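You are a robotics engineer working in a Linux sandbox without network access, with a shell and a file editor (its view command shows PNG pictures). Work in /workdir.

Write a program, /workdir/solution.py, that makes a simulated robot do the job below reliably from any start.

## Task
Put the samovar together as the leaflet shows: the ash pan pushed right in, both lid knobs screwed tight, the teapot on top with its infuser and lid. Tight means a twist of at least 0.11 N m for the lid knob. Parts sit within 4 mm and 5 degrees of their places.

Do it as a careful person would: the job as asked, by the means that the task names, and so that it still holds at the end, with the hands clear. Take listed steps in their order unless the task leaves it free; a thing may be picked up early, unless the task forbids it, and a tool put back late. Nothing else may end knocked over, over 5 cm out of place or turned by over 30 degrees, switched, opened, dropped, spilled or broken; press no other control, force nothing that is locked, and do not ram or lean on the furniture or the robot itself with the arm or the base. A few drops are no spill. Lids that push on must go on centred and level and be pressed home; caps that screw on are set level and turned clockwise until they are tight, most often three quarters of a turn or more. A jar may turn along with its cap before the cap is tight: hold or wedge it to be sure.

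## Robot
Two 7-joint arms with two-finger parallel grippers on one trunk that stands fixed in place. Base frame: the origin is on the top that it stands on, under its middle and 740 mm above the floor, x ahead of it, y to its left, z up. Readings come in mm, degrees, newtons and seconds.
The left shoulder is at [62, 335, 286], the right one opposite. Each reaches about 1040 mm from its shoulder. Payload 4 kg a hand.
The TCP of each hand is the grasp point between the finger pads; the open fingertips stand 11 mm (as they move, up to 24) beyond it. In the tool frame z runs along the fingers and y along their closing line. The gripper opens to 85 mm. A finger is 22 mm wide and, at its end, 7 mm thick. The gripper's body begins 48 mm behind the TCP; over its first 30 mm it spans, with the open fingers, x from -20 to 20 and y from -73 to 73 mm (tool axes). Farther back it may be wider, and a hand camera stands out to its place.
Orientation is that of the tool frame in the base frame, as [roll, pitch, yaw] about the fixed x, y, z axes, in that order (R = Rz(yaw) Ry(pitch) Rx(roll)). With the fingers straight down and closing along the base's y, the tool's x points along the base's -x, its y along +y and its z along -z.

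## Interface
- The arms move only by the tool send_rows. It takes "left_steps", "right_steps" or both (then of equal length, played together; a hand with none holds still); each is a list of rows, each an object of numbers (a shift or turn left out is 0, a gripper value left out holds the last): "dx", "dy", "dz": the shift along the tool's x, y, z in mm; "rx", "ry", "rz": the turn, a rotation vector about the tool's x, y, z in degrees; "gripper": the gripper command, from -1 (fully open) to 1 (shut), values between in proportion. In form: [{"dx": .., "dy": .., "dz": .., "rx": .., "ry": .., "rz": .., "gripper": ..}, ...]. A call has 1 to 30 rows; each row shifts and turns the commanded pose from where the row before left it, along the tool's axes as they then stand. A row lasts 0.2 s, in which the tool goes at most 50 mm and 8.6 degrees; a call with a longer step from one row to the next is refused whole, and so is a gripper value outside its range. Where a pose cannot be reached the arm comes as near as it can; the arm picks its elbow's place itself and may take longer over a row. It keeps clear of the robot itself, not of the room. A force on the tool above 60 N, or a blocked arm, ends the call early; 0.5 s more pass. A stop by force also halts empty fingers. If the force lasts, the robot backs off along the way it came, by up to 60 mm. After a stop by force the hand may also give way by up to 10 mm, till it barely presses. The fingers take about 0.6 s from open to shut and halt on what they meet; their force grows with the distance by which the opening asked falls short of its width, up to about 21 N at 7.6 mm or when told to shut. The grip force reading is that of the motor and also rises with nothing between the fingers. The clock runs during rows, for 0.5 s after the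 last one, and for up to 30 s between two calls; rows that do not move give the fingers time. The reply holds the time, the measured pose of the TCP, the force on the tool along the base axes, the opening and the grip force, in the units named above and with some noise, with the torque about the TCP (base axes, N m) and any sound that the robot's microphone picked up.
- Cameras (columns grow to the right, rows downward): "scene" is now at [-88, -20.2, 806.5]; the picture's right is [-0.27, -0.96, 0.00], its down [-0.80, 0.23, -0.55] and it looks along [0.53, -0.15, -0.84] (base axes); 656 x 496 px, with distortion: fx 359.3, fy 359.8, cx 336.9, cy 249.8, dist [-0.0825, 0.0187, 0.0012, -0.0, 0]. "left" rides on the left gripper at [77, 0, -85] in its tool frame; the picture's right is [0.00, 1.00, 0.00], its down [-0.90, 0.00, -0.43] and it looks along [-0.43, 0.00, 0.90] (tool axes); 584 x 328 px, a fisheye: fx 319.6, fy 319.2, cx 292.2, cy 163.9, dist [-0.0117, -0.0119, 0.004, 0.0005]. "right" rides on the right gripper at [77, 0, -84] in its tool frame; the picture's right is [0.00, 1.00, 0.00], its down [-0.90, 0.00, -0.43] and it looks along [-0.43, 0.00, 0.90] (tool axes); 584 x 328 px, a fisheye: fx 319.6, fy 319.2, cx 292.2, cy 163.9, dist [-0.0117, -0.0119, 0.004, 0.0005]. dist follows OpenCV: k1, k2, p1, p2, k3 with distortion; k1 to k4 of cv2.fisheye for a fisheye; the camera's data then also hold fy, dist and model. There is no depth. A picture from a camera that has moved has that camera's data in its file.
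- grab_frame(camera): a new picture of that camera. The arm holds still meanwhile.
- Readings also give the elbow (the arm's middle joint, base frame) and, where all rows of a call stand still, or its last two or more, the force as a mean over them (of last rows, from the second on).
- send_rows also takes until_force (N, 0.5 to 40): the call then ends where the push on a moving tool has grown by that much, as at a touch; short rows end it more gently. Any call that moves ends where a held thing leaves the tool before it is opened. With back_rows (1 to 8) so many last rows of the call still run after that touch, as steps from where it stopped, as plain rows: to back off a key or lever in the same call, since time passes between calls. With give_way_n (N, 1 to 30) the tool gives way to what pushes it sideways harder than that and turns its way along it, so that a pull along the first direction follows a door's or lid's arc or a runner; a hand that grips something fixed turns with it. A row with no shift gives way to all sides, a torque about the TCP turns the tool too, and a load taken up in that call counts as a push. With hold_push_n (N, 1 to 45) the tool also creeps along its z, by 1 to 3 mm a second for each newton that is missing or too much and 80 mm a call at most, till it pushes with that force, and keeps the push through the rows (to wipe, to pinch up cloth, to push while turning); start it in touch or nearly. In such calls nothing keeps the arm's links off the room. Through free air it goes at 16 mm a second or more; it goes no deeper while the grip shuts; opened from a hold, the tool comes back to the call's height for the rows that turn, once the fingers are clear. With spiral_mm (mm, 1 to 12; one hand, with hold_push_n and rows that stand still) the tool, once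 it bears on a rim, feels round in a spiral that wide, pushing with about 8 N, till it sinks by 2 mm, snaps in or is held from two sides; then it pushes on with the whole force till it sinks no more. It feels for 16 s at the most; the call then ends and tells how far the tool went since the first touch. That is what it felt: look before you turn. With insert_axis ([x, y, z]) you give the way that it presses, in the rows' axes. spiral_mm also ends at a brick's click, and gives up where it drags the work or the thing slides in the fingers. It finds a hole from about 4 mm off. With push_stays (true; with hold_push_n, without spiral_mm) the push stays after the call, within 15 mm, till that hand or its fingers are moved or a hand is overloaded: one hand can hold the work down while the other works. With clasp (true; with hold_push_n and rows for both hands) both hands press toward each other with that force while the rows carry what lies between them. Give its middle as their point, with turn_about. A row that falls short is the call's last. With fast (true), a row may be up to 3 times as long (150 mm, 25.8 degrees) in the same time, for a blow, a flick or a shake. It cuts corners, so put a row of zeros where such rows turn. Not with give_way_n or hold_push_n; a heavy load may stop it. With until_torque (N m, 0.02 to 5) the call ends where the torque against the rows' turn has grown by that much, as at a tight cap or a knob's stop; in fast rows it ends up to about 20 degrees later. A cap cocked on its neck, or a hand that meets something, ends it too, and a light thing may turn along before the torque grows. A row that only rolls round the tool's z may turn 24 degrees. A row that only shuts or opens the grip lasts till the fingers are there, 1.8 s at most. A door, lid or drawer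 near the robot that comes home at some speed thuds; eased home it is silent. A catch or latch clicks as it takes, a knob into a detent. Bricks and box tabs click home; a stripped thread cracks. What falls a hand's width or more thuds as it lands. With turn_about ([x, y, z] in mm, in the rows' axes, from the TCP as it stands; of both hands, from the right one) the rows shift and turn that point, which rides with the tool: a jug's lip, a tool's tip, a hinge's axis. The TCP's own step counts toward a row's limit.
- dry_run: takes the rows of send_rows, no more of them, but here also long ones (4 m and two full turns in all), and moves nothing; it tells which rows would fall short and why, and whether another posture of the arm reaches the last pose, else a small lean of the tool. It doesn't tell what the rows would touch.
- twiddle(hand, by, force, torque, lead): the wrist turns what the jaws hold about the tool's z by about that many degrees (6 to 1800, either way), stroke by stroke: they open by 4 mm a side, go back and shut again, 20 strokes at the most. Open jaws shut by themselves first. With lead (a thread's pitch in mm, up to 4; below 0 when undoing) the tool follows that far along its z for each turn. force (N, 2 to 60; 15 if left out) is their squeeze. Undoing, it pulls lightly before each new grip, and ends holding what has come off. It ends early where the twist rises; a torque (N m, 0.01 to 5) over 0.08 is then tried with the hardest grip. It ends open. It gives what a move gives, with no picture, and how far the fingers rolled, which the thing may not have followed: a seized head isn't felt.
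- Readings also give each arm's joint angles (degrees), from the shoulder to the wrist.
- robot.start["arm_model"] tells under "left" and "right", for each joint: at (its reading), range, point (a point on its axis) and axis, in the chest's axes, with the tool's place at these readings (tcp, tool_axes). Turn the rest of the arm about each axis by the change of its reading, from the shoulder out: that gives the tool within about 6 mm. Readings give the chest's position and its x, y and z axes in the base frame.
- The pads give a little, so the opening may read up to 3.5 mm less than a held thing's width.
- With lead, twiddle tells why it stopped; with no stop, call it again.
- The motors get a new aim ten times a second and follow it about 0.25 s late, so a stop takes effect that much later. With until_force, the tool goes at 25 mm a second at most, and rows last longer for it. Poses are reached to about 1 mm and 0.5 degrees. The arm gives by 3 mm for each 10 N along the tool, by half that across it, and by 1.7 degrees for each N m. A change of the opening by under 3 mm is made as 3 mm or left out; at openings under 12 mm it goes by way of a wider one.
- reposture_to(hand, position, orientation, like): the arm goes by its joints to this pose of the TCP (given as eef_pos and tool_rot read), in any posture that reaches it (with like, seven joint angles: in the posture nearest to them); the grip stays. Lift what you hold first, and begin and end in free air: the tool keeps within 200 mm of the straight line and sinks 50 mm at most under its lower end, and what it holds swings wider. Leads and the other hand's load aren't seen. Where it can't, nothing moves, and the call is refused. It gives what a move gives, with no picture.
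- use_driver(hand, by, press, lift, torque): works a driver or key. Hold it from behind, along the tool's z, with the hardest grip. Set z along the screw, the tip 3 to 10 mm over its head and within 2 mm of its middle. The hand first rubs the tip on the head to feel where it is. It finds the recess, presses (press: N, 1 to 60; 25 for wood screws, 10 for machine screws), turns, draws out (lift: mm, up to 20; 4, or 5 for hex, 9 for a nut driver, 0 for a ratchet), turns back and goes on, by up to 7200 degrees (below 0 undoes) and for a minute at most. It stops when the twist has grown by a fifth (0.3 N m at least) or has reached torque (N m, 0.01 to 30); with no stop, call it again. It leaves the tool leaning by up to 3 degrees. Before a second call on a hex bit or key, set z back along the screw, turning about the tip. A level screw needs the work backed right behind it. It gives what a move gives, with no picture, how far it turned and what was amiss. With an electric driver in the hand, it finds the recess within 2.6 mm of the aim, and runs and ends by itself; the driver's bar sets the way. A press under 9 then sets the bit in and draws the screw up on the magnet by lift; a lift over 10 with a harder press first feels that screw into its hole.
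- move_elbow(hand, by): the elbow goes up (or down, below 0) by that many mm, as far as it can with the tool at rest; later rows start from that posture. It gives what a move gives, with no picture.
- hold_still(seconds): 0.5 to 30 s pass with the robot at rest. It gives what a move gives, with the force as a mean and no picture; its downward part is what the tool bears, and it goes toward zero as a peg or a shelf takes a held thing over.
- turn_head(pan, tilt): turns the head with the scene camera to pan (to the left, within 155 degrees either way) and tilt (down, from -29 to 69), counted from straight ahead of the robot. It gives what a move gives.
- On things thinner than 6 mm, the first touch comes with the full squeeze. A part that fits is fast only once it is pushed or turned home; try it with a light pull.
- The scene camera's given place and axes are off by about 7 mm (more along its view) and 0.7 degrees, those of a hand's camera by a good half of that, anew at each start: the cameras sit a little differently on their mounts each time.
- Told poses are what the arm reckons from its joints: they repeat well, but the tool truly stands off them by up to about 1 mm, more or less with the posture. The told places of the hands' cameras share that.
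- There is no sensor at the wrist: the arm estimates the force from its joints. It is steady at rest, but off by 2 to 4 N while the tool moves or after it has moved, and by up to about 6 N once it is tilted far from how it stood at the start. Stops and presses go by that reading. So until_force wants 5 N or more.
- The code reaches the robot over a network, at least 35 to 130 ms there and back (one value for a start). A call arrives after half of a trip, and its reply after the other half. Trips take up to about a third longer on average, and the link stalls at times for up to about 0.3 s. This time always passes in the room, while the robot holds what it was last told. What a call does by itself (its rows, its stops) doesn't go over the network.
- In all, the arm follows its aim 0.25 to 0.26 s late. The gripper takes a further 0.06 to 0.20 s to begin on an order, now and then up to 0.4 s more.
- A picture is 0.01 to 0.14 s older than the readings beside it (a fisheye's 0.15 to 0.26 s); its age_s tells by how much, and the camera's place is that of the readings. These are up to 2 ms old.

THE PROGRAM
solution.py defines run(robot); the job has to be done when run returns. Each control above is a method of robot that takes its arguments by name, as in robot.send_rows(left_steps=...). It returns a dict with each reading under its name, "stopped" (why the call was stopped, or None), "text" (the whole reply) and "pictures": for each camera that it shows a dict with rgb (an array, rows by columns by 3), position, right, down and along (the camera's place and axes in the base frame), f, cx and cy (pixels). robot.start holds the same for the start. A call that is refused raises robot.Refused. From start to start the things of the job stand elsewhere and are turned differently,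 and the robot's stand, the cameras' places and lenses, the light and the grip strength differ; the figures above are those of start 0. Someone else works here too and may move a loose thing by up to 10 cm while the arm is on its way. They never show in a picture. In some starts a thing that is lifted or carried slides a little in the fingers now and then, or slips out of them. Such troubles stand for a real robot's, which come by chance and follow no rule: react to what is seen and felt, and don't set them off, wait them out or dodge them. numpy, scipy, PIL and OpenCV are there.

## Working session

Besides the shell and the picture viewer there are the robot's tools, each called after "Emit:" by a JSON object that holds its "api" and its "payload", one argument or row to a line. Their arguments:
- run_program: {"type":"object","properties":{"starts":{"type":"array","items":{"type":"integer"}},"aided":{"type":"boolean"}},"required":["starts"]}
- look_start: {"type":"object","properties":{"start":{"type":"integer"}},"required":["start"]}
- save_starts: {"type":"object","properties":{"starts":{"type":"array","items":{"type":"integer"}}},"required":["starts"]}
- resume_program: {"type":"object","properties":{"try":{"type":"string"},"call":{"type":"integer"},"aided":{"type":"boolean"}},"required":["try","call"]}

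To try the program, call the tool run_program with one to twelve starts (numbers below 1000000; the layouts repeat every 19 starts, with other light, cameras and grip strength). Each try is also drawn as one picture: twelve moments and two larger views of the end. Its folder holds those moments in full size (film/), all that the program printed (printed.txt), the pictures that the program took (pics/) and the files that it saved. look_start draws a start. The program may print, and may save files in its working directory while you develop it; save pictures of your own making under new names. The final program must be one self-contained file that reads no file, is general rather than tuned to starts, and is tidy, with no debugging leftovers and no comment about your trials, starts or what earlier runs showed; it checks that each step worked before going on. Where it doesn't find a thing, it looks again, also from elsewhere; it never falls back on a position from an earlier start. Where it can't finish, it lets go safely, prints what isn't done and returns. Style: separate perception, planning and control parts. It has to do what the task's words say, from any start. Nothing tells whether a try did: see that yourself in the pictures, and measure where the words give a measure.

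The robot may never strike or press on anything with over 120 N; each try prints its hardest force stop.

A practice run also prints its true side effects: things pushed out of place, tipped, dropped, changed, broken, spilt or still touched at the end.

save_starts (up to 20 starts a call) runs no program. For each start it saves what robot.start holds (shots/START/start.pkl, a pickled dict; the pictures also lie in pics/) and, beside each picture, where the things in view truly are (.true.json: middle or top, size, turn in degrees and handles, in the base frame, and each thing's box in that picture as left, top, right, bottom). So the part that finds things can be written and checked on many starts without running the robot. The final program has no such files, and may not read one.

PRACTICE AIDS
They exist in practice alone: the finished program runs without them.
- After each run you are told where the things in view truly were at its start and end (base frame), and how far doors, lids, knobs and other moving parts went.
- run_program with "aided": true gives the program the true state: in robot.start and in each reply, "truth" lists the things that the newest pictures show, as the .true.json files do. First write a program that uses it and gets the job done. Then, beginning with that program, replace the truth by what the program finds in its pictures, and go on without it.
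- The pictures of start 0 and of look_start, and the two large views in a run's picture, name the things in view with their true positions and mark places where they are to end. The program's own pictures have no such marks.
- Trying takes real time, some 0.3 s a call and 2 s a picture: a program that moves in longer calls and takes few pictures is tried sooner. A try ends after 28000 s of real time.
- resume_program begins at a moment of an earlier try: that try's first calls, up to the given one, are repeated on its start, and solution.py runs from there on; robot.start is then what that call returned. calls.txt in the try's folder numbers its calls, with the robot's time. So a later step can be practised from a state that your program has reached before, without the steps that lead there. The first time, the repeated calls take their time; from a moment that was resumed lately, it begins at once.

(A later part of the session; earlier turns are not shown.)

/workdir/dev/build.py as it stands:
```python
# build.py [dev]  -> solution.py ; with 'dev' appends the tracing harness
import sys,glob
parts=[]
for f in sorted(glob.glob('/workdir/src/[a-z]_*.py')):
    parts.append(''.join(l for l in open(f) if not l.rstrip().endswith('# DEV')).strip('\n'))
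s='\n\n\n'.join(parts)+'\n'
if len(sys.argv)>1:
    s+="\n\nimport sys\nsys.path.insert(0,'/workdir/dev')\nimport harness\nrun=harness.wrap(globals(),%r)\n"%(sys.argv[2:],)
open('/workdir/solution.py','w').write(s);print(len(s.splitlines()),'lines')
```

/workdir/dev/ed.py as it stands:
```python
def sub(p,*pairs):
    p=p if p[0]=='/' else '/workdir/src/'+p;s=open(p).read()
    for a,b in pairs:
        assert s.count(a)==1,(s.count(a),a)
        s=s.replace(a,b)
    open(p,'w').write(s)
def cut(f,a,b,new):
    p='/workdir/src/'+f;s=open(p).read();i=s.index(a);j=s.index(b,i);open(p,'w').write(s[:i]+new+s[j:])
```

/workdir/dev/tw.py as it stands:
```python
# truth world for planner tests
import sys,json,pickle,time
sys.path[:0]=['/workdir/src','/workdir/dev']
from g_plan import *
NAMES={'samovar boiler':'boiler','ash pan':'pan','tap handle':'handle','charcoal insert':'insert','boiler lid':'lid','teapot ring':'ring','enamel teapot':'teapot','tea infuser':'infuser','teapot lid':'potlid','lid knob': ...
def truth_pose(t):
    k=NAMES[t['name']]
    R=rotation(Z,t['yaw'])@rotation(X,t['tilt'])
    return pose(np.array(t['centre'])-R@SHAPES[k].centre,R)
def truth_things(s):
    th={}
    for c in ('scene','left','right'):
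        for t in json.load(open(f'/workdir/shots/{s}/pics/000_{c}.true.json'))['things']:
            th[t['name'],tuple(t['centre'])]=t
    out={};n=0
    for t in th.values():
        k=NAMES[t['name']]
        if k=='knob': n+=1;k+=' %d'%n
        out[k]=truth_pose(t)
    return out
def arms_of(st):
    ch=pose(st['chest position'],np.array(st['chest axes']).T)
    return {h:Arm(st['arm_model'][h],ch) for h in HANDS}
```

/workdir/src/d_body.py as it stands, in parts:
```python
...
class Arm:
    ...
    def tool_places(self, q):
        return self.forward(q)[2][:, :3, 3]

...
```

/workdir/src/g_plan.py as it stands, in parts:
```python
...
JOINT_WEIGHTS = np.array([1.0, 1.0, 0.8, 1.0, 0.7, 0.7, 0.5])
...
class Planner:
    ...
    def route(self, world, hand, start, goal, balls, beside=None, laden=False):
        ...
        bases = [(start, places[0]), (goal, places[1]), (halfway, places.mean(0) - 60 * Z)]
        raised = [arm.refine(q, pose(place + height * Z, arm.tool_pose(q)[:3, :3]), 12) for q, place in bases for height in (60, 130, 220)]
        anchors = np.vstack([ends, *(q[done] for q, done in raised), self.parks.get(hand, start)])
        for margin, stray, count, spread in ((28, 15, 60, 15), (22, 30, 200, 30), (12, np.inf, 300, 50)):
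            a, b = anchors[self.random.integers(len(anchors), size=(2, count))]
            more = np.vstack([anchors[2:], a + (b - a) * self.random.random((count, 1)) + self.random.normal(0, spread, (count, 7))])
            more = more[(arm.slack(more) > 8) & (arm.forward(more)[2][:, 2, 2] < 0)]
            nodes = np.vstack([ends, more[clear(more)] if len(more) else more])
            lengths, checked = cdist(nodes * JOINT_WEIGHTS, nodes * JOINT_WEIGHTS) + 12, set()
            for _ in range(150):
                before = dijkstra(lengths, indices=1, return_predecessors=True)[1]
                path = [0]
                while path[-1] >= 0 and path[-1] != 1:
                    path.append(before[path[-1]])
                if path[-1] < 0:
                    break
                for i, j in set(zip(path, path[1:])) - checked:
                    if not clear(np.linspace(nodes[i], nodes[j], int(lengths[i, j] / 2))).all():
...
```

```bash
cd /workdir && cat src/f_watch.py
```

```text
from f_vision import *  # DEV

NAMES = ["boiler", "block"] + [seat.name for seat in SEATS]
HAND_MOUNT = np.array([2.5, 2.5, 4.5, 0.4, 0.4, 0.4])
HEAD_MOUNT = np.array([6, 6, 9, 0.8, 0.8, 0.8])


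class Watcher:
    """Keeps the world up to date from pictures."""

    def __init__(self):
        self.world = World()
        self.mounts, self.whites = {}, {}
        self.grain = {}  # for each thing, the size of a pixel where it was last measured
        self.lost, self.fallen, self.supposed = set(), set(), set()
        self.vacant = np.empty((0, 3))  # places where a thing was looked for in vain; only a close look may overrule that
        self.drawings = 0.0  # how many of the leaflet's drawings were made out
        self.spots = np.mgrid[-200:1200:35, -900:900:35, 12:13].reshape(3, -1).T.astype(float)
        self.searched = np.zeros(len(self.spots), bool)

    def picture(self, camera, data, bodies):
        """A picture with the robot masked out. Each body holds an arm's balls, its tool's pose and its opening."""
        picture = Picture(camera, data, self.mounts.get(camera, np.eye(4)))
        for hand, (balls, tool, opening) in bodies.items():
            picture.hide_balls(balls[:14] if hand == camera else balls)
            if hand == camera:
                picture.tool, picture.opening = tool, opening
                if hand not in self.mounts:
                    self.mounts[hand] = shift_to_pads([picture])
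                    picture.T = picture.told @ self.mounts[hand]
                picture.hide_fingers()
        if self.world.table is not None:
            picture.balance(self.world, self.whites.get(camera))
            self.whites[camera] = picture.white
        return picture

    def missing(self):
        return [name for name in NAMES[1:] if name not in self.world.things or name in self.lost]

    def note(self, picture, name, T):
        self.world.things[name] = T
        self.grain[name] = picture.pixel_size(self.world.middle(name))
        self.lost.discard(name)
        self.supposed.discard(name)

    def doubt(self, name):
        """Has the next close look make out anew which way up a thing lies."""
        self.grain[name] = max(self.grain[name], 1.0)

    def lose(self, name):
        self.lost.add(name)
        self.world.fitted.discard(name)
        self.fallen.add(kind_of(name))
        self.searched[:] = False

    def suppose_seated(self, name, T):
        """Has the next look at a part's seat tell whether it is there, at about that pose."""
        self.world.things[name] = T
        self.world.fitted.add(name)
        self.supposed.add(name)
        self.lost.discard(name)

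    def read_room(self, pictures):
        """Finds the table, the larger things, the leaflet and the wall."""
        world = self.world
        world.table = find_table([picture for picture in pictures if picture.camera == "scene"])
        for picture in pictures:
            picture.balance(world)
            wanted = [name for name in ("boiler", "lid") if name not in world.things]
            for name, T in discover(picture, world, wanted).items() if wanted else ():
                self.note(picture, name, T)
        self.drawings, world.things["leaflet"] = find_leaflet(pictures, world)
        world.things["wall"] = wall_behind(world.table, world.things["leaflet"])

    def sight_boiler(self, picture):
        """Finds the boiler anew, before anything is fitted to it."""
        found = discover(picture, World(table=self.world.table), ["boiler"])
        if found and picture.pixel_size(found["boiler"][:3, 3]) < 0.8 * self.grain.get("boiler", np.inf):
            self.note(picture, "boiler", found["boiler"])
        return bool(found)

    def calibrate_hand(self, pictures):
        """Finds how a hand's camera sits on its mount from several views of the boiler, and which way that faces."""
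        bare = World(table=self.world.table)
        mount = self.mounts[pictures[0].camera] @ shift_to_pads(pictures)
        for picture in pictures:
            picture.T = picture.told @ mount
            picture.hide_fingers()
        evidences = [Evidence(picture, bare) for picture in pictures]
        boiler = [Group(["boiler"], self.world.things["boiler"], (8, 8, 0, 0, 0, 5))]
        things = adjust(pictures, {"boiler": boiler[0].pivot}, boiler, (12, 6), HAND_MOUNT)
        T = best_facing(evidences, bare.changed(**things), things["boiler"])
        things = adjust(pictures, {"boiler": T}, boiler, (6, 4, 2), HAND_MOUNT)
        if np.median([judge(picture, things, "boiler").quality for picture in pictures]) < 0.45:
            raise Trouble("the views of the boiler don't agree")
        self.mounts[pictures[0].camera] = inverse(pictures[0].told) @ pictures[0].T
        self.note(pictures[-1], "boiler", things["boiler"])

    def calibrate_head(self, pictures):
        """Finds how the scene camera sits from the things that the hands have seen; forgets what only it has seen."""
        picture, world = pictures[-1], self.world
        found = discover(picture, World(table=world.table), ["boiler"])
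        if found:
            ways = [apply(T, (0, 0, 120)) - picture.eye for T in (found["boiler"], world.things["boiler"])]
            picture.T = pose(picture.eye, swing(*ways) @ picture.T[:3, :3])
        self.world = world = world.changed(**{name: None for name, grain in self.grain.items() if grain > 1.8})
        adjust([picture], world.things, [Group(list(set(NAMES) & set(world.things)), np.eye(4), np.zeros(6))], (6, 3, 2), HEAD_MOUNT)
        self.mounts["scene"] = inverse(picture.told) @ picture.T
        for each in pictures:
            each.T = each.told @ self.mounts["scene"]

    def review(self, picture):
        """Checks the loose things that a picture shows, and looks in it for those that are missing."""
        world, absent, sought = self.world, set(), self.missing()
        if Faces(picture, {"boiler": world.things["boiler"]}, "boiler").share > 0.6:
            things, verdict = self.fit_samovar(picture, world)
            if verdict.share > 0.4 and (verdict.quality < 0.25 or gap(things["boiler"], world.things["boiler"])[0] > 12):
                self.lose("boiler")
                raise Trouble("the samovar is not where it was")
        for name in set(NAMES[1:]) - {*world.fitted, *sought}:
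            finer = self.grain[name] / picture.pixel_size(world.middle(name))
            if Faces(picture, world.things, name).share > (0.35 if finer > 1.5 else 0.6):
                things = adjust([picture], world.things, [level_group(world, name, 3, 4)], (4, 2))
                verdict = judge(picture, things, name)
                if verdict.quality < 0.3:
                    absent.add(name)
                if name in absent or finer > 1.5 or (finer > 0.8 and not verdict.found):
                    sought.append(name)
                elif finer > 0.8:
                    self.note(picture, name, things[name])
        found = discover(picture, world.changed(**dict.fromkeys(sought)), sought, self.fallen) if sought else {}
        for name, T in found.items():
            middle = apply(T, SHAPES[kind_of(name)].centre)
            if picture.camera != "scene" or not (cdist([middle], self.vacant) < 20).any():
                alikes = [each for each in sought if kind_of(each) == kind_of(name)]
                name = min(alikes, key=lambda each: self.strangeness(each, middle, each in absent))
                self.note(picture, name, T)
                sought.remove(name)
        for name in absent.intersection(sought):
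            self.vacant = np.vstack([self.vacant, world.middle(name)])
            self.lose(name)
        spots, rays = self.spots, unit(self.spots - picture.eye)
        distance = np.linalg.norm(spots - picture.eye, axis=1)
        self.searched |= picture.shows(spots) & (distance < 520) & (cast_all(world.things, picture.eye, rays)[0] > distance - 40)

    def strangeness(self, name, middle, absent):
        """How unlikely it is that the thing seen there is the one of that name."""
        if name not in self.world.things:
            return 60.0
        distance = np.linalg.norm(middle - self.world.middle(name))
        return min(distance, 50.0) if absent or name in self.lost else distance

    def spot_to_search(self, name):
        """Where to look next for a thing; None when all of the table has been searched."""
        left = ~self.searched & (self.world.inside_table(self.spots) > 0)
        left &= self.world.changed(**{name: None}).room(self.spots[:, None], 0.0) > 5
        if not left.any():
            return None
        likely = self.world.middle(name if name in self.world.things else "boiler")
        spots = self.spots[left]
        worth = np.exp(-cdist(spots, spots, "sqeuclidean") / 130 ** 2) @ np.exp(-np.linalg.norm(spots - likely, axis=1) / 150)
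        return spots[worth.argmax()]

    def give_up_on(self, spot):
        self.searched |= np.linalg.norm(self.spots - spot, axis=1) < 80

    def measure(self, pictures, name):
        """Measures a part from close by."""
        world, kind = self.world, kind_of(name)
        if name in world.fitted:
            return self.inspect(pictures, SEAT_OF[name])
        T = world.things[name]
        steady = T[2, 2] > 0.999 and abs(T[2, 3]) < 1
        group = Group([name], pose(world.middle(name)), (3, 3, 0, 0, 0, 6) if steady else (3, 3, 1.5, 3, 3, 6))
        things = adjust(pictures, world.things, [group], (6, 3, 2))
        if steady and kind == "handle":  # it is so short that the least disagreement between pictures would turn it
            things = adjust(pictures[-1:], things, [group], (3, 2))
        verdicts = [judge(picture, things, name) for picture in pictures]
        if not any(verdict.found for verdict in verdicts) or any(v.share > 0.5 and v.quality < 0.3 for v in verdicts):
            self.lose(name)
            raise Trouble(f"the {kind} is not where it was")
        self.note(pictures[-1], name, things[name])

    def fit_samovar(self, picture, world, focus=None):
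        """The things of a world with its samovar laid on the picture, most closely about a point, and how well it lies."""
        names = list(world.samovar())
        groups = [Group(names, world.things["boiler"], (5, 5, 0, 0, 0, 3))]
        for loose in world.fitted & {"lid", "teapot"}:
            play = 0.0 if "ring" in names else 0.5
            knobs = [name for name in world.fitted if SEAT_OF[name].thread and SEAT_OF[name].on == loose]
            groups.append(Group([loose, *knobs], world.things[loose], (play, play, 0, 0, 0, 2)))
        things = adjust([picture], world.things, groups, (7, 3))
        if focus is not None:
            things = adjust([picture], things, [Group(names, pose(focus), (0.7, 0.7, 0, 0, 0, 0), 45.0)], (2,))
        return things, judge_together(picture, things, names)

    def follow_samovar(self, picture, focus):
        """Measures the boiler and all that is fitted to it, if the picture shows enough of them."""
        things, verdict = self.fit_samovar(picture, self.world, focus)
        in_view = verdict.share > 0.28
        if in_view and verdict.refuted:
            self.lose("boiler")
            raise Trouble("the samovar is not where it was")
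        if in_view or (verdict.edges > 0.5 and gap(things["boiler"], self.world.things["boiler"])[0] < 3):
            self.world.things.update(things)

    def follow_turn(self, picture, point):
        """Measures how the samovar has turned about the point at which it was gripped."""
        names = list(self.world.samovar())
        things = adjust([picture], self.world.things, [Group(names, pose(point), (0.7, 0.7, 0, 0, 0, 3))], (7, 3, 2))
        if judge_together(picture, things, names).quality > 0.35:
            self.world.things.update(things)

    def sight_samovar(self, picture):
        """Looks for the samovar near where it was, and tells whether it was found."""
        world, T = self.world, self.world.things["boiler"]
        evidence = Evidence(picture, world.changed(**dict.fromkeys(world.samovar())))
        for step, count in (10, 14), (3, 6), (1.5, 3):
            T = moved(T, evidence.slide_group(world.samovar(T), step, count)[1])
        T = self.fit_samovar(picture, world.changed(**world.samovar(T)))[0]["boiler"]
        things, verdict = self.fit_samovar(picture, world.changed(**world.samovar(best_facing([evidence], world, T))))
        if verdict.found:
            world.things.update(things)
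        return verdict.found

    def in_fingers(self, picture, name, tool, held):
        """How the part in the fingers lies in the tool's frame, given that it may have sunk or swung between them."""
        pads, T = frame(apply(tool, 15 * Z), tool[:3, 1], -Z), tool @ held
        sunk, swung = (Group([name], pads, (4, 0, 0.4, 4 * (name in ("lid", "teapot")), 0, angle)) for angle in (0, 8))
        trials = [(0.1 * bool(drop), moved(T, drop * pads[:3, 0]), sunk) for drop in (0, 5, 10, 15, -5)]
        trials += [(0.15 + 0.05 * bool(drop or angle), pads @ shift(drop) @ turn(Z, angle) @ inverse(pads) @ T, swung)
                   for drop in (0, 6) for angle in (0, 12, -12, 25, -25)]
        merit, seen = best_fit([picture], self.world.things, name, trials, 0.8)
        return inverse(tool) @ seen if merit > 0.35 else held

    def inspect(self, pictures, seat):
        """Measures a part at its seat, as level if that explains the pictures."""
        world, name = self.world, seat.name
        goal, pivot = world.goal(seat), pose(world.middle(name))
        T, level = upright(world.things[name], goal[2, 3]), Group([name], pivot, (2, 2, 0, 0, 0, 4))
        if name == "pan":
            starts = [goal @ shift(y=-out) for out in range(0, 60, 6)]
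        elif REPEATS[kind_of(name)] < ROUND:
            starts = [T @ turn(Z, sign * yaw) for yaw in (4, 8, 13, 20) for sign in (1, -1)]
        else:
            starts = [goal]
        merit, T = best_fit(pictures, world.things, name, [(0.0, T, level)] + [(0.03, each, level) for each in starts], 0.85)
        anyhow = Group([name], pivot, (2, 2, 2, 4, 4, 4))
        askew = best_fit(pictures, world.things, name, [(0.15, each, anyhow) for each in (T, moved(goal, 5 * Z), world.things[name])], 0.85)
        merit, T = max((merit, T), askew, key=first)
        if merit < (seat.proof if name in self.supposed else 0.2):
            self.lose(name)
            raise Trouble(f"the {name} is not at its seat")
        self.note(pictures[-1], name, T)
        if seat.thread and world.is_fast(seat):
            world.turn_lid_with(seat)
```

```bash
cd /workdir && cat /tmp/bash_jobs.1000/77f7b326d3f6/stdout; grep -h "NO PLAN\|ROUTEFAIL" /tmp/a.txt /tmp/b.txt | head
```

```text
#!/bin/bash
PYTHONPATH=/workdir/dev:/workdir/src:$PYTHONPATH exec python3 "$@"
==> /tmp/a.txt <==
[(0, 'teapot', 236, 174, 105, 349, 2), (1, 'infuser', 221, 136, 56, 456, 2), (2, 'pan', 222, 174, 46, 105, 2), (3, 'pan', 177, 79, 83, 286, 2), (4, 'pan', 154, -113, 241, 346, 2), (4, 'knob 1', 192, 118, 120, 113, 1), (4, 'knob 2', 203, 164, 74, 311, 2), (6, 'infuser', 240, 180, 54, 435, 2), (7, 'knob 1', 66, 30, 133, 169, 2), (7, 'knob 1', 214, 54, 44, 342, 2), (7, 'potlid', 116, 87, 112, 390, 2), (8, 'pan', 130, -21, 96, 427, 3), (8, 'knob 2', 257, 136, 50, 282, 2), (8, 'ring', 300, 158, 47, 401, 2), (9, 'pan', 182, 102, 104, 458, 2), (9, 'handle', 241, 127, 115, 215, 3), (10, 'pan', 152, 97, 60, 267, 2), (10, 'knob 2', 254, 154, 67, 361, 2), (11, 'knob 2', 68, 41, 121, 169, 2), (12, 'pan', 82, 25, 141, 255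, 3), (12, 'insert', 241, 106, 46, 436, 2), (13, 'pan', 162, 139, 168, 425, 3), (14, 'knob 2', 219, 125, 73, 270, 2), (14, 'infuser', 204, 180, 47, 409, 2), (14, 'potlid', 125, 38, 55, 361, 2), (15, 'pan', 132, 55, 60, 214, 2), (16, 'infuser', 217, 128, 57, 371, 2), (16, 'potlid', 199, 149, 80, 367, 1), (17, 'handle', 133, 113, 90, 188, 2), (18, 'pan', 192, 148, 114, 251, 2)]
deg 84.15354330708661 z 279.9251968503937 legs 1.8937007874015748 254

==> /tmp/b.txt <==
[(4, 'pan', 154, 132, 281, 612, 3), (9, 'pan', 182, 161, 95, 328, 3), (13, 'pan', 162, 138, 165, 442, 3)]
deg 85.6732283464567 z 283.79527559055117 legs 1.9409448818897639 254
/tmp/a.txt:18
/tmp/b.txt:18
  NO PLAN knob 2 0.4
  NO PLAN knob 2 0.4
```

```bash
cd /workdir && grep -B6 "NO PLAN" /tmp/b.txt | cut -c1-150; cat > /tmp/e.py <<'E'
from ed import *
sub('g_plan.py',
('''            lengths, checked = cdist(nodes * JOINT_WEIGHTS, nodes * JOINT_WEIGHTS) + 12, set()
''','''            climbs = 0.2 * laden * np.maximum(0, arm.tool_places(nodes)[:, 2] - places[:, 2].max())
            lengths, checked = cdist(nodes * JOINT_WEIGHTS, nodes * JOINT_WEIGHTS) + 12 + climbs + climbs[:, None], set()
'''))
E
dev/py /tmp/e.py; export PYTHONUNBUFFERED=1; (dev/py dev/simplan.py q 4 8 9 1 > /tmp/a.txt 2>&1 &  dev/py dev/simplan.py q 13 12 14 3 > /tmp/c.txt 2>&1; wait); tail -n 2 /tmp/a.txt /tmp/c.txt
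```

```text
     brace 7 [  11.   19.    0.   96.   -0.   65. -144.] y -27 route True
  joint travel time 204 bad 0
== 1 boiler [ 505. -157.] slot faces -180 leaflet [751. 266.] parks 0.0 -40.0
  pan      right [350. 150.  14.] lean    0 cost  13 ( 8  4) [(1, 182), (2, 56)]  plan 3.7 route 0.1 [-0. 41. -0. 85.  0. 53. 92.] [56. 45. -0. 78.  0
     brace 6 [  10.   36.  -15.   70.    9.   76. -115.] y -28 route True
  knob 1   left  [350.  50.  10.] lean  135 cost  93 ( 6  7) [(2, 64), (2, 51)]  plan 2.7 route 0.1 [ 52.  76. -21.  34. -24.  83. 107.] [ 17.  59. -2
  NO PLAN knob 2 0.4
==> /tmp/a.txt <==
[(4, 'pan', 154, 134, 291, 573, 3), (9, 'pan', 182, 161, 95, 328, 3)]
deg 85.77358490566037 z 274.66037735849056 legs 2.056603773584906 53

==> /tmp/c.txt <==
[]
deg 93.87272727272727 z 272.8545454545455 legs 2.036363636363636 55
```

```bash
cd /workdir && python3 dev/build.py dev && cp solution.py dev/sol_028_dev.py; df -h /workdir | tail -1; du -sh runs
```

```text
2755 lines
/dev/vda        252G  7.5G   74G  10% /
5.4G	runs
```

Emit:
{"api": "run_program", "payload": {
  "starts": [183,184,185,186,187,188,189,191,194,197,198,201],
  "aided": true
}}

```text
start 183: the program ran to its end; ended at 1021 s after 486 calls; force stops 0; side effects: none; picture: runs/028_start183/film.png
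truly, at the start (base frame, mm): samovar boiler middle [363.0, 177.0, 90.0], turned -47.0 degrees; ash pan middle [572.0, 60.0, 14.0], turned 76.0 degrees; tap handle middle [236.0, 10.0, 24.0], turned -7.0 degrees; charcoal insert middle [345.0, 22.0, 51.0], turned 145.0 degrees; boiler lid middle [72.0, -139.0, 16.0], turned -125.0 degrees; teapot ring middle [153.0, 192.0, 16.0], turned -20.0 degrees; enamel teapot middle [511.0, 316.0, 36.0], turned -49.0 degrees; tea infuser middle [564.0, 203.0, 26.0], turned -136.0 degrees; teapot lid middle [707.0, 425.0, 16.0], turned 155.0 degrees; lid knob middle [364.0, -248.0, 11.0], turned -74.0 degrees; lid knob middle [398.0, -144.0, 11.0], turned -40.0 degrees; small parts block middle [298.0, -198.0, 15.0], turned 43.0 degrees; samovar leaflet middle [360.0, 496.0, 133.0], turned 43.0 degrees
truly, at the end (base frame, mm): samovar boiler middle [396.0, 217.0, 90.0], turned -60.0 degrees; ash pan middle [365.0, 149.0, 29.0], turned -60.0 degrees; tap handle middle [358.0, 283.0, 90.0], turned 120.0 degrees; boiler lid middle [418.0, 181.0, 170.0], turned -60.0 degrees; teapot ring middle [419.0, 180.0, 200.0], turned -49.0 degrees; enamel teapot middle [419.0, 181.0, 246.0], turned -60.0 degrees; tea infuser middle [419.0, 179.0, 268.0], turned -150.0 degrees; teapot lid middle [419.0, 179.0, 303.0], turned 126.0 degrees; lid knob middle [446.0, 134.0, 192.0], turned -53.0 degrees; lid knob middle [390.0, 229.0, 192.0], turned -19.0 degrees; samovar leaflet middle [360.0, 496.0, 133.0], turned 43.0 degrees
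70 (right hand): the held thing left the tool; the comm
75 there is no way to bring the pan to its seat
118 the pan does not sit right
486 The samovar is assembled.
486 END real 3071 s

start 184: the program ran to its end; ended at 1237 s after 537 calls; force stops 0; side effects: st insert on the floor; picture: runs/028_start184/film.png
truly, at the start (base frame, mm): samovar boiler middle [479.0, 126.0, 90.0], turned 4.0 degrees; ash pan middle [443.0, 273.0, 14.0], turned -62.0 degrees; tap handle middle [552.0, 253.0, 24.0], turned 89.0 degrees; charcoal insert middle [718.0, 200.0, 51.0], turned -165.0 degrees; boiler lid middle [895.0, 110.0, 16.0], turned -143.0 degrees; teapot ring middle [285.0, 291.0, 16.0], turned 91.0 degrees; enamel teapot middle [273.0, 58.0, 36.0], turned 75.0 degrees; tea infuser middle [269.0, 197.0, 26.0], turned -96.0 degrees; teapot lid middle [156.0, 253.0, 16.0], turned 0.0 degrees; lid knob middle [681.0, 435.0, 11.0], turned 124.0 degrees; lid knob middle [620.0, 393.0, 11.0], turned 110.0 degrees; samovar leaflet middle [325.0, -192.0, 133.0], turned -172.0 degrees
truly, at the end (base frame, mm): samovar boiler middle [487.0, 41.0, 90.0], turned 30.0 degrees; ash pan middle [555.0, 9.0, 30.0], turned 29.0 degrees; tap handle middle [420.0, 3.0, 90.0], turned 29.0 degrees; boiler lid middle [895.0, 110.0, 16.0], turned -143.0 degrees; teapot ring middle [285.0, 291.0, 16.0], turned 91.0 degrees; enamel teapot middle [273.0, 58.0, 36.0], turned 75.0 degrees; tea infuser middle [269.0, 197.0, 26.0], turned -96.0 degrees; teapot lid middle [156.0, 253.0, 16.0], turned 0.0 degrees; lid knob middle [681.0, 435.0, 11.0], turned 124.0 degrees; lid knob middle [620.0, 393.0, 11.0], turned 110.0 degrees; samovar leaflet middle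 [325.0, -192.0, 133.0], turned -172.0 degrees
304 the insert does not find its seat
307 (left hand): the held thing left the tool; the comma
334 the insert is nowhere on the table
339 the insert is not at its seat
367 the insert is nowhere on the table
371 the insert is not at its seat
399 the insert is nowhere on the table
403 the insert is not at its seat
433 the insert is nowhere on the table
437 the insert is not at its seat
465 the insert is nowhere on the table
469 the insert is not at its seat
497 the insert is nowhere on the table
501 the insert is not at its seat
531 the insert is nowhere on the table
535 the insert is not at its seat
537 Not done: insert, lid, knob 1, knob 2, ring, teapot,
537 END real 3141 s

start 185: the program ran to its end; ended at 896 s after 434 calls; force stops 0; side effects: none; picture: runs/028_start185/film.png
truly, at the start (base frame, mm): samovar boiler middle [304.0, 195.0, 90.0], turned 48.0 degrees; ash pan middle [497.0, 165.0, 14.0], turned 166.0 degrees; tap handle middle [304.0, -190.0, 24.0], turned -176.0 degrees; charcoal insert middle [163.0, 289.0, 51.0], turned 26.0 degrees; boiler lid middle [164.0, -38.0, 16.0], turned -48.0 degrees; teapot ring middle [778.0, 384.0, 16.0], turned -97.0 degrees; enamel teapot middle [455.0, 390.0, 36.0], turned 56.0 degrees; tea infuser middle [557.0, 331.0, 26.0], turned 159.0 degrees; teapot lid middle [657.0, 325.0, 16.0], turned 142.0 degrees; lid knob middle [362.0, -120.0, 11.0], turned 63.0 degrees; lid knob middle [390.0, 14.0, 11.0], turned 21.0 degrees; small parts block middle [317.0, -69.0, 15.0], turned 58.0 degrees; samovar leaflet middle [223.0, 586.0, 133.0], turned 48.0 degrees
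truly, at the end (base frame, mm): samovar boiler middle [300.0, 199.0, 90.0], turned 49.0 degrees; ash pan middle [374.0, 191.0, 30.0], turned 48.0 degrees; tap handle middle [249.0, 142.0, 90.0], turned 49.0 degrees; boiler lid middle [328.0, 232.0, 170.0], turned 50.0 degrees; teapot ring middle [326.0, 232.0, 200.0], turned 132.0 degrees; enamel teapot middle [327.0, 232.0, 246.0], turned 49.0 degrees; tea infuser middle [327.0, 232.0, 268.0], turned 148.0 degrees; teapot lid middle [327.0, 232.0, 303.0], turned 116.0 degrees; lid knob middle [363.0, 274.0, 192.0], turned -5.0 degrees; lid knob middle [292.0, 190.0, 192.0], turned -93.0 degrees; samovar leaflet middle [223.0, 586.0, 133.0], turned 48.0 degrees
434 The samovar is assembled.
434 END real 2553 s

start 186: the program ran to its end; ended at 1178 s after 569 calls; force stops 0; side effects: none; picture: runs/028_start186/film.png
truly, at the start (base frame, mm): samovar boiler middle [239.0, 234.0, 90.0], turned -40.0 degrees; ash pan middle [517.0, 152.0, 14.0], turned -88.0 degrees; tap handle middle [437.0, -73.0, 24.0], turned 66.0 degrees; charcoal insert middle [356.0, 5.0, 51.0], turned 12.0 degrees; boiler lid middle [164.0, 11.0, 16.0], turned 44.0 degrees; teapot ring middle [475.0, 339.0, 16.0], turned -88.0 degrees; enamel teapot middle [643.0, 455.0, 36.0], turned -173.0 degrees; tea infuser middle [563.0, 273.0, 26.0], turned 159.0 degrees; teapot lid middle [756.0, 323.0, 16.0], turned -100.0 degrees; lid knob middle [349.0, -162.0, 11.0], turned 122.0 degrees; lid knob middle [472.0, -102.0, 11.0], turned 12.0 degrees; samovar leaflet middle [378.0, 578.0, 133.0], turned 42.0 degrees; small parts block middle [311.0, -134.0, 15.0], turned 42.0 degrees
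truly, at the end (base frame, mm): samovar boiler middle [312.0, 235.0, 90.0], turned -34.0 degrees; ash pan middle [314.0, 160.0, 30.0], turned -34.0 degrees; tap handle middle [249.0, 278.0, 90.0], turned -32.0 degrees; boiler lid middle [347.0, 210.0, 170.0], turned -34.0 degrees; teapot ring middle [347.0, 210.0, 200.0], turned -92.0 degrees; enamel teapot middle [347.0, 211.0, 246.0], turned -34.0 degrees; tea infuser middle [347.0, 211.0, 268.0], turned 136.0 degrees; teapot lid middle [346.0, 211.0, 303.0], turned -119.0 degrees; lid knob middle [302.0, 240.0, 192.0], turned -8.0 degrees; lid knob middle [393.0, 179.0, 192.0], turned -34.0 degrees; samovar leaflet middle [378.0, 578.0, 133.0], turned 42.0 degrees
164 (right hand): the held thing left the tool; the comm
168 the handle has gone
181 in row 1 (right hand): the held thing left the tool;
197 (right hand): the held thing left the tool; the comm
202 the handle has gone
207 the handle lies otherwise than planned
220 in row 3 (right hand): the held thing left the tool;
245 the handle is not where it was
354 the knob is not where it was
569 The samovar is assembled.
569 END real 3456 s

start 187: the program ran to its end; ended at 851 s after 428 calls; force stops 0; side effects: none; picture: runs/028_start187/film.png
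truly, at the start (base frame, mm): samovar boiler middle [272.0, 172.0, 90.0], turned 141.0 degrees; ash pan middle [450.0, 226.0, 14.0], turned -19.0 degrees; tap handle middle [474.0, 111.0, 24.0], turned -25.0 degrees; charcoal insert middle [448.0, -14.0, 51.0], turned -99.0 degrees; boiler lid middle [104.0, -140.0, 16.0], turned -66.0 degrees; teapot ring middle [648.0, 210.0, 16.0], turned 88.0 degrees; enamel teapot middle [502.0, 505.0, 36.0], turned -124.0 degrees; tea infuser middle [612.0, 326.0, 26.0], turned 108.0 degrees; teapot lid middle [749.0, 422.0, 16.0], turned -145.0 degrees; lid knob middle [252.0, -46.0, 11.0], turned -80.0 degrees; lid knob middle [345.0, 15.0, 11.0], turned 156.0 degrees; samovar leaflet middle [251.0, 638.0, 133.0], turned 59.0 degrees; small parts block middle [317.0, -81.0, 15.0], turned 50.0 degrees
truly, at the end (base frame, mm): samovar boiler middle [265.0, 162.0, 90.0], turned 140.0 degrees; ash pan middle [272.0, 236.0, 30.0], turned 140.0 degrees; tap handle middle [324.0, 112.0, 90.0], turned -40.0 degrees; boiler lid middle [233.0, 189.0, 170.0], turned -41.0 degrees; teapot ring middle [233.0, 188.0, 200.0], turned 62.0 degrees; enamel teapot middle [233.0, 188.0, 246.0], turned 140.0 degrees; tea infuser middle [233.0, 187.0, 268.0], turned 67.0 degrees; teapot lid middle [233.0, 186.0, 303.0], turned 160.0 degrees; lid knob middle [192.0, 224.0, 192.0], turned -29.0 degrees; lid knob middle [275.0, 153.0, 192.0], turned -131.0 degrees; samovar leaflet middle [251.0, 638.0, 133.0], turned 59.0 degrees
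428 The samovar is assembled.
428 END real 2520 s

start 188: the program ran to its end; ended at 852 s after 441 calls; force stops 0; side effects: none; picture: runs/028_start188/film.png
truly, at the start (base frame, mm): samovar boiler middle [359.0, 243.0, 90.0], turned 66.0 degrees; ash pan middle [583.0, 161.0, 14.0], turned 133.0 degrees; tap handle middle [221.0, -175.0, 24.0], turned 139.0 degrees; charcoal insert middle [147.0, 196.0, 51.0], turned 177.0 degrees; boiler lid middle [164.0, -68.0, 16.0], turned -48.0 degrees; teapot ring middle [462.0, 84.0, 16.0], turned 148.0 degrees; enamel teapot middle [610.0, 513.0, 36.0], turned 129.0 degrees; tea infuser middle [685.0, 306.0, 26.0], turned 42.0 degrees; teapot lid middle [779.0, 511.0, 16.0], turned -175.0 degrees; lid knob middle [300.0, -59.0, 11.0], turned 121.0 degrees; lid knob middle [423.0, -8.0, 11.0], turned 142.0 degrees; small parts block middle [335.0, -99.0, 15.0], turned 30.0 degrees; samovar leaflet middle [351.0, 615.0, 133.0], turned 45.0 degrees
truly, at the end (base frame, mm): samovar boiler middle [348.0, 250.0, 90.0], turned 80.0 degrees; ash pan middle [416.0, 281.0, 30.0], turned 80.0 degrees; tap handle middle [335.0, 174.0, 90.0], turned -100.0 degrees; boiler lid middle [355.0, 291.0, 170.0], turned 79.0 degrees; teapot ring middle [356.0, 291.0, 200.0], turned 167.0 degrees; enamel teapot middle [357.0, 290.0, 246.0], turned 79.0 degrees; tea infuser middle [356.0, 292.0, 268.0], turned 33.0 degrees; teapot lid middle [356.0, 291.0, 303.0], turned 175.0 degrees; lid knob middle [344.0, 237.0, 192.0], turned 164.0 degrees; lid knob middle [366.0, 345.0, 192.0], turned 138.0 degrees; samovar leaflet middle [351.0, 615.0, 133.0], turned 45.0 degrees
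50 the samovar is nowhere to be seen
54 the samovar is nowhere to be seen
334 the ring is not where it was
441 The samovar is assembled.
441 END real 2530 s

start 189: the program ran to its end; ended at 1111 s after 476 calls; force stops 0; side effects: none; picture: runs/028_start189/film.png
truly, at the start (base frame, mm): samovar boiler middle [257.0, 139.0, 90.0], turned 13.0 degrees; ash pan middle [562.0, 116.0, 14.0], turned 115.0 degrees; tap handle middle [353.0, -29.0, 24.0], turned -120.0 degrees; charcoal insert middle [453.0, -158.0, 51.0], turned 151.0 degrees; boiler lid middle [121.0, -73.0, 16.0], turned 138.0 degrees; teapot ring middle [819.0, 297.0, 16.0], turned 99.0 degrees; enamel teapot middle [522.0, 410.0, 36.0], turned -149.0 degrees; tea infuser middle [603.0, 337.0, 26.0], turned 147.0 degrees; teapot lid middle [671.0, 167.0, 16.0], turned -134.0 degrees; lid knob middle [385.0, -246.0, 11.0], turned 33.0 degrees; lid knob middle [398.0, -112.0, 33.0], turned 37.0 degrees; samovar leaflet middle [293.0, 543.0, 133.0], turned 44.0 degrees; small parts block middle [351.0, -147.0, 15.0], turned 37.0 degrees
truly, at the end (base frame, mm): samovar boiler middle [254.0, 145.0, 90.0], turned 28.0 degrees; ash pan middle [320.0, 110.0, 29.0], turned 26.0 degrees; tap handle middle [186.0, 109.0, 90.0], turned -152.0 degrees; charcoal insert middle [337.0, 170.0, 121.0], turned -128.0 degrees; boiler lid middle [121.0, -73.0, 16.0], turned 138.0 degrees; teapot ring middle [819.0, 297.0, 16.0], turned 99.0 degrees; enamel teapot middle [522.0, 410.0, 36.0], turned -149.0 degrees; tea infuser middle [603.0, 337.0, 26.0], turned 147.0 degrees; teapot lid middle [671.0, 167.0, 16.0], turned -134.0 degrees; lid knob middle [385.0, -246.0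, 11.0], turned 33.0 degrees; lid knob middle [398.0, -112.0, 33.0], turned 37.0 degrees; samovar leaflet middle [293.0, 543.0, 133.0], turned 44.0 degrees
172 in row 1 (right hand): the held thing left the tool;
187 (right hand): the held thing left the tool; the comm
209 reposture_to was refused: it found no way there; not
245 the insert is nowhere on the table
252 the insert is not at its seat
288 the insert is nowhere on the table
294 the insert is not at its seat
327 the insert is nowhere on the table
333 the insert is not at its seat
362 the insert is nowhere on the table
368 the insert is not at its seat
401 the insert is nowhere on the table
407 the insert is not at its seat
436 the insert is nowhere on the table
442 the insert is not at its seat
475 the insert is nowhere on the table
476 Not done: insert, lid, knob 1, knob 2, ring, teapot,
476 END real 2646 s

start 191: the program ran to its end; ended at 866 s after 449 calls; force stops 0; side effects: none; picture: runs/028_start191/film.png
truly, at the start (base frame, mm): samovar boiler middle [505.0, -115.0, 90.0], turned -90.0 degrees; ash pan middle [588.0, -300.0, 14.0], turned 2.0 degrees; tap handle middle [357.0, -365.0, 24.0], turned -137.0 degrees; charcoal insert middle [89.0, -217.0, 51.0], turned 123.0 degrees; boiler lid middle [222.0, -46.0, 16.0], turned -29.0 degrees; teapot ring middle [644.0, 61.0, 16.0], turned 14.0 degrees; enamel teapot middle [840.0, -120.0, 36.0], turned -168.0 degrees; tea infuser middle [644.0, -115.0, 26.0], turned 94.0 degrees; teapot lid middle [784.0, -283.0, 16.0], turned 149.0 degrees; lid knob middle [182.0, -349.0, 11.0], turned -71.0 degrees; lid knob middle [257.0, -255.0, 11.0], turned -99.0 degrees; small parts block middle [269.0, -205.0, 15.0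], turned 21.0 degrees; samovar leaflet middle [751.0, 266.0, 133.0], turned 4.0 degrees
truly, at the end (base frame, mm): samovar boiler middle [511.0, -118.0, 90.0], turned -90.0 degrees; ash pan middle [451.0, -160.0, 30.0], turned -90.0 degrees; tap handle middle [511.0, -40.0, 90.0], turned -90.0 degrees; boiler lid middle [511.0, -159.0, 170.0], turned 89.0 degrees; teapot ring middle [510.0, -159.0, 200.0], turned -1.0 degrees; enamel teapot middle [511.0, -159.0, 246.0], turned -90.0 degrees; tea infuser middle [510.0, -160.0, 268.0], turned 95.0 degrees; teapot lid middle [511.0, -160.0, 303.0], turned -152.0 degrees; lid knob middle [513.0, -104.0, 192.0], turned 70.0 degrees; lid knob middle [510.0, -214.0, 192.0], turned -67.0 degrees
449 The samovar is assembled.
449 END real 2563 s

start 194: the program ran to its end; ended at 832 s after 424 calls; force stops 0; side effects: none; picture: runs/028_start194/film.png
truly, at the start (base frame, mm): samovar boiler middle [325.0, 202.0, 90.0], turned 46.0 degrees; ash pan middle [580.0, 90.0, 14.0], turned -125.0 degrees; tap handle middle [220.0, -15.0, 24.0], turned -149.0 degrees; charcoal insert middle [514.0, -49.0, 51.0], turned -23.0 degrees; boiler lid middle [138.0, -122.0, 16.0], turned 56.0 degrees; teapot ring middle [714.0, 192.0, 16.0], turned 125.0 degrees; enamel teapot middle [638.0, 438.0, 36.0], turned 88.0 degrees; tea infuser middle [504.0, 315.0, 26.0], turned 94.0 degrees; teapot lid middle [812.0, 306.0, 16.0], turned 21.0 degrees; lid knob middle [352.0, 1.0, 27.0], turned -95.0 degrees; lid knob middle [443.0, -16.0, 11.0], turned 41.0 degrees; samovar leaflet middle [398.0, 598.0, 133.0], turned 51.0 degrees; small parts block middle [349.0, -13.0, 15.0], turned 45.0 degrees
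truly, at the end (base frame, mm): samovar boiler middle [322.0, 204.0, 90.0], turned 47.0 degrees; ash pan middle [396.0, 194.0, 30.0], turned 46.0 degrees; tap handle middle [270.0, 148.0, 90.0], turned -134.0 degrees; boiler lid middle [352.0, 235.0, 170.0], turned 46.0 degrees; teapot ring middle [352.0, 235.0, 200.0], turned 112.0 degrees; enamel teapot middle [352.0, 235.0, 246.0], turned 47.0 degrees; tea infuser middle [352.0, 234.0, 268.0], turned 65.0 degrees; teapot lid middle [352.0, 234.0, 303.0], turned 8.0 degrees; lid knob middle [314.0, 195.0, 192.0], turned -42.0 degrees; samovar leaflet middle [398.0, 598.0, 133.0], turned 51.0 degrees
424 The samovar is assembled.
424 END real 2433 s

start 197: the program ran to its end; ended at 1041 s after 524 calls; force stops 0; side effects: none; picture: runs/028_start197/film.png
truly, at the start (base frame, mm): samovar boiler middle [396.0, 111.0, 90.0], turned -136.0 degrees; ash pan middle [628.0, 140.0, 14.0], turned 49.0 degrees; tap handle middle [268.0, -232.0, 24.0], turned -136.0 degrees; charcoal insert middle [306.0, 201.0, 51.0], turned 58.0 degrees; boiler lid middle [153.0, -98.0, 16.0], turned 78.0 degrees; teapot ring middle [212.0, 184.0, 16.0], turned -136.0 degrees; enamel teapot middle [584.0, 487.0, 36.0], turned -2.0 degrees; tea infuser middle [603.0, 281.0, 26.0], turned -14.0 degrees; teapot lid middle [837.0, 385.0, 16.0], turned -161.0 degrees; lid knob middle [448.0, -136.0, 11.0], turned -119.0 degrees; lid knob middle [498.0, -30.0, 11.0], turned -11.0 degrees; small parts block middle [379.0, -135.0, 15.0], turned 48.0 degrees; samovar leaflet middle [372.0, 596.0, 133.0], turned 58.0 degrees
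truly, at the end (base frame, mm): samovar boiler middle [407.0, 47.0, 90.0], turned 168.0 degrees; ash pan middle [379.0, 116.0, 29.0], turned 168.0 degrees; tap handle middle [483.0, 31.0, 90.0], turned -13.0 degrees; boiler lid middle [365.0, 56.0, 170.0], turned 168.0 degrees; teapot ring middle [366.0, 57.0, 200.0], turned -164.0 degrees; enamel teapot middle [367.0, 56.0, 246.0], turned 168.0 degrees; tea infuser middle [366.0, 56.0, 268.0], turned -56.0 degrees; teapot lid middle [367.0, 55.0, 303.0], turned 67.0 degrees; lid knob middle [312.0, 67.0, 192.0], turned -33.0 degrees; lid knob middle [419.0, 45.0, 192.0], turned -101.0 degrees; samovar leaflet middle [372.0, 596.0, 133.0], turned 58.0 degrees
90 the pan lies otherwise than planned
95 the pan lies otherwise than planned
266 the knob is not where it was
524 The samovar is assembled.
524 END real 2823 s

start 198: the program ran to its end; ended at 887 s after 445 calls; force stops 0; side effects: none; picture: runs/028_start198/film.png
truly, at the start (base frame, mm): samovar boiler middle [324.0, 82.0, 90.0], turned 41.0 degrees; ash pan middle [505.0, 77.0, 14.0], turned -45.0 degrees; tap handle middle [333.0, -284.0, 24.0], turned 103.0 degrees; charcoal insert middle [343.0, -86.0, 51.0], turned 74.0 degrees; boiler lid middle [126.0, -138.0, 16.0], turned -105.0 degrees; teapot ring middle [470.0, 252.0, 16.0], turned -10.0 degrees; enamel teapot middle [626.0, 421.0, 36.0], turned 3.0 degrees; tea infuser middle [561.0, 171.0, 26.0], turned -3.0 degrees; teapot lid middle [800.0, 300.0, 16.0], turned 62.0 degrees; lid knob middle [361.0, -237.0, 11.0], turned 159.0 degrees; lid knob middle [485.0, -167.0, 11.0], turned -70.0 degrees; small parts block middle [362.0, -171.0, 15.0], turned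 44.0 degrees; samovar leaflet middle [341.0, 510.0, 133.0], turned 48.0 degrees
truly, at the end (base frame, mm): samovar boiler middle [320.0, 88.0, 90.0], turned 41.0 degrees; ash pan middle [393.0, 70.0, 30.0], turned 41.0 degrees; tap handle middle [262.0, 37.0, 90.0], turned -139.0 degrees; boiler lid middle [351.0, 117.0, 170.0], turned -137.0 degrees; teapot ring middle [352.0, 117.0, 200.0], turned -43.0 degrees; enamel teapot middle [352.0, 117.0, 246.0], turned 41.0 degrees; tea infuser middle [352.0, 116.0, 268.0], turned -22.0 degrees; teapot lid middle [352.0, 116.0, 303.0], turned 13.0 degrees; lid knob middle [311.0, 80.0, 192.0], turned 161.0 degrees; samovar leaflet middle [341.0, 510.0, 133.0], turned 48.0 degrees
213 (right hand): the held thing left the tool; the comm
445 The samovar is assembled.
445 END real 2563 s

start 201: the program ran to its end; ended at 884 s after 454 calls; force stops 0; side effects: none; picture: runs/028_start201/film.png
truly, at the start (base frame, mm): samovar boiler middle [421.0, 38.0, 90.0], turned 139.0 degrees; ash pan middle [504.0, 187.0, 14.0], turned 28.0 degrees; tap handle middle [335.0, -107.0, 24.0], turned 172.0 degrees; charcoal insert middle [172.0, 135.0, 51.0], turned 79.0 degrees; boiler lid middle [106.0, -140.0, 16.0], turned 112.0 degrees; teapot ring middle [258.0, 170.0, 16.0], turned -177.0 degrees; enamel teapot middle [598.0, 431.0, 36.0], turned 139.0 degrees; tea infuser middle [647.0, 277.0, 26.0], turned 170.0 degrees; teapot lid middle [816.0, 236.0, 16.0], turned -3.0 degrees; lid knob middle [347.0, -255.0, 27.0], turned -54.0 degrees; lid knob middle [475.0, -145.0, 11.0], turned -115.0 degrees; small parts block middle [356.0, -215.0, 15.0], turned 57.0 degrees; samovar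 leaflet middle [274.0, 537.0, 133.0], turned 26.0 degrees
truly, at the end (base frame, mm): samovar boiler middle [415.0, 30.0, 90.0], turned 139.0 degrees; ash pan middle [424.0, 104.0, 30.0], turned 139.0 degrees; tap handle middle [474.0, -21.0, 90.0], turned 139.0 degrees; boiler lid middle [384.0, 57.0, 170.0], turned 139.0 degrees; teapot ring middle [385.0, 59.0, 200.0], turned 172.0 degrees; enamel teapot middle [386.0, 59.0, 246.0], turned 139.0 degrees; tea infuser middle [385.0, 58.0, 268.0], turned 129.0 degrees; teapot lid middle [384.0, 58.0, 303.0], turned -30.0 degrees; lid knob middle [343.0, 94.0, 192.0], turned -8.0 degrees; lid knob middle [425.0, 21.0, 192.0], turned -25.0 degrees; samovar leaflet middle [274.0, 537.0, 133.0], turned 26.0 degrees
115 in row 1 (right hand): the held thing left the tool;
118 the insert slipped out
454 The samovar is assembled.
454 END real 2562 s
```

```bash
cd /workdir && W=210 dev/log 028_start184 268 312 | cut -c1-210; echo; W=200 dev/l 028_start189 160 200
```

```text
[268 t564] send left at [526.5 61.2 297.7] err [0.3 -0. 0.1] F [-2. -0.8 -1.2] op 43.5 
[269 t566] send left at [525.6 60.7 288.9] err [-0.6 -0.5 0.3] F [-2.8 1.1 -1.7] op 43.5 
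[270 t569] send left at [525.8 60.7 256.8] err [-0.4 -0.5 48.2] F [-0.9 -0.5 -2.5] op 43.5 STOP
[271 t570] send left at [525.3 61.1 248.5] err [-0.9 -0.1 39.9] F [-0.8 1.7 -1.7] op 43.5 STOP
[272 t572] send left at [525.4 61.1 224.9] err [-0.8 -0.1 16.3] F [-2.5 2.7 -1.4] op 43.5 STOP
[273 t574] send left at [525.4 61.1 210.6] err [-0.8 -0.1 2.] F [-2.9 2.4 0.7] op 43.5 STOP
[275 t577] send left at [522.7 60.7 297.2] err [1.7 -0.5 -0.4] F [-0.4 -0.3 -3.4] op 43.5 
[276 t579] send left at [522.1 60.8 288.4] err [1.1 -0.4 -0.2] F [-2. 1.4 0.4] op 43.5 
[277 t583] send left at [522.6 60.3 209.4] err [1.6 -0.9 0.8] F [-1.1 -0.8 0.6] op 43.5 
[278 t584] send left at [522.6 60.4 209.4] err [1.6 -0.8 10.8] F [-1.2 -0.6 0.5] op 43.5 STOP
[279 t586] send left at [522.5 60.5 209.4] err [1.5 -0.7 10.8] F [-1.3 -0.5 0.2] op 43.5 STOP
[281 t589] send left at [526. 62.7 297.4] err [1.1 -0.8 -0.2] F [-1.9 -1.2 -2.3] op 43.2 
[282 t591] send left at [525.7 62.7 288.5] err [0.8 -0.8 -0.1] F [-1.5 -0.5 -0.9] op 43.2 
[283 t595] send left at [524.8 62.1 209.7] err [-0.1 -1.4 1.1] F [0. -2. 0.1] op 43.2 
[284 t596] send left at [524.5 62.1 209.4] err [-0.4 -1.4 10.8] F [-1.2 -0.2 0.5] op 43.2 STOP
[285 t598] send left at [524.6 62.1 209.4] err [-0.3 -1.4 10.8] F [-0.7 -0.2 0.6] op 43.2 STOP
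[287 t601] send left at [523. 59.7 298.3] err [0.7 0.7 0.7] F [-2. 0.6 -0.8] op 43.2 
[288 t603] send left at [523. 59.9 289.] err [0.7 0.9 0.4] F [-0.5 -0.5 -1.1] op 43.2 
[289 t607] send left at [523.1 60.1 209.7] err [0.8 1.1 1.1] F [0.9 1.4 -0.6] op 43.2 
[290 t608] send left at [522.6 60.3 209.5] err [0.3 1.3 10.9] F [0.2 0.5 0.8] op 43.2 STOP
[291 t610] send left at [522.6 60.3 209.5] err [0.3 1.3 10.9] F [-0.4 0.8 1.5] op 43.2 STOP
[293 t613] send left at [522.9 63.3 298.] err [0.6 -0.2 0.4] F [-0.1 -0.3 -0.9] op 43.2 
[294 t614] send left at [523.4 62.4 288.8] err [1.1 -1.1 0.2] F [0.2 -1.2 -1.] op 43.2 
[295 t619] send left at [522.7 62.1 209.6] err [0.4 -1.4 1.] F [0.9 -2.2 1.3] op 43.2 
[296 t620] send left at [522.7 62. 209.6] err [0.4 -1.5 11.] F [-0.1 -0.3 1.7] op 43.2 STOP
[297 t622] send left at [522.8 62.1 209.6] err [0.5 -1.4 11.] F [0. -0.1 1.7] op 43.2 STOP
[299 t625] send left at [525.2 60.1 297.5] err [0.3 1.1 -0.1] F [-0.2 0.1 -0.8] op 43.2 
[300 t626] send left at [524.5 60.1 288.7] err [-0.4 1.1 0.1] F [-0.8 -1. 0.] op 43.2 
[301 t631] send left at [524.5 60.2 209.5] err [-0.4 1.2 0.9] F [0.8 -0.4 -0.1] op 43.2 
[302 t632] send left at [524.4 60.2 209.5] err [-0.5 1.2 10.9] F [0. -0.4 0.7] op 43.2 STOP
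[303 t633] send left at [524.4 60.2 209.5] err [-0.5 1.2 10.9] F [0.4 -0.6 0.7] op 43.2 STOP
[304 t636] Trouble: the insert does not find its seat
[306 t639] send left at [523. 61.6 360.2] err [0.8 0. 0.7] F [-0.7 -1.2 -1.] op 43.2 
[307 t641] repo left at [541.5 344.1 400.8] err [165.6 -249.3 -38.3] F [1. 1. 0.8] op 0.0 thud stopped (left hand): the held thing left the tool; the commanded pose (array([-40., 14., 0., 66., 0., 100., 90.]), 
[307 t641] Trouble: stopped (left hand): the held thing left the tool; the commanded pose is now the measured one
[308 t643] repo left at [375.8 594. 439.1] err [-0.1 0.6 -0.] F [-2. -1.2 -1.9] op 0.0 thud, thud (array([-40., 14., 0., 66., 0., 100., 90.]), array([-38., 14., 3., 66., -1., 100., 91.]))
[309 t643] sight samovar scene True 0.98/0.82/0.90 <boiler [-0.6 -1.2 -0.] yaw -0.8 tilt 0.0/0>
[309 t643] LOOK AT [523.1 60.41 180.]
[311 t650] sight samovar left True 0.98/0.91/0.91 <boiler [0.2 -0.5 -0.] yaw -0.3 tilt 0.0/0>
[311 t650] STATE insert
[312 t650] review scene changed [] missing ['insert']
[312 t650] LOOK AT [535. 325. 12.]

[160] TAKE insert right seat lean 0 w 45 cost 17 [23 23 0 100 0 57 -38] [65 33 0 58 0 89 -37]
[167] measure insert [452.7 -158.2 51] 1.00/0.87/0.97 1.00/0.89/0.97 <insert [-0.3 -0.2 0] tilt 0.0/0>
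[172] Trouble: stopped in row 1 (right hand): the held thing left the tool; the commanded pose is now the measured one
[174] TAKE insert right seat lean 0 w 45 cost 13 [24 24 0 100 0 57 -38] [65 33 0 58 0 89 -37]
[180] measure insert [454.4 -156.9 51] 1.00/0.84/0.96 1.00/0.90/0.97 <insert [-0.6 -0.9 -0] tilt 0.0/0>
[187] Trouble: stopped (right hand): the held thing left the tool; the commanded pose is now the measured one
[188] LOOK AT [395 80 12]
[190] LOOK AT [150 185 12]
[193] LOOK AT [465 255 12]
[198] LOOK AT [570 115 12]
[200] LOOK AT [220 465 12]
[200] LOOK AT [185 -235 12]
```

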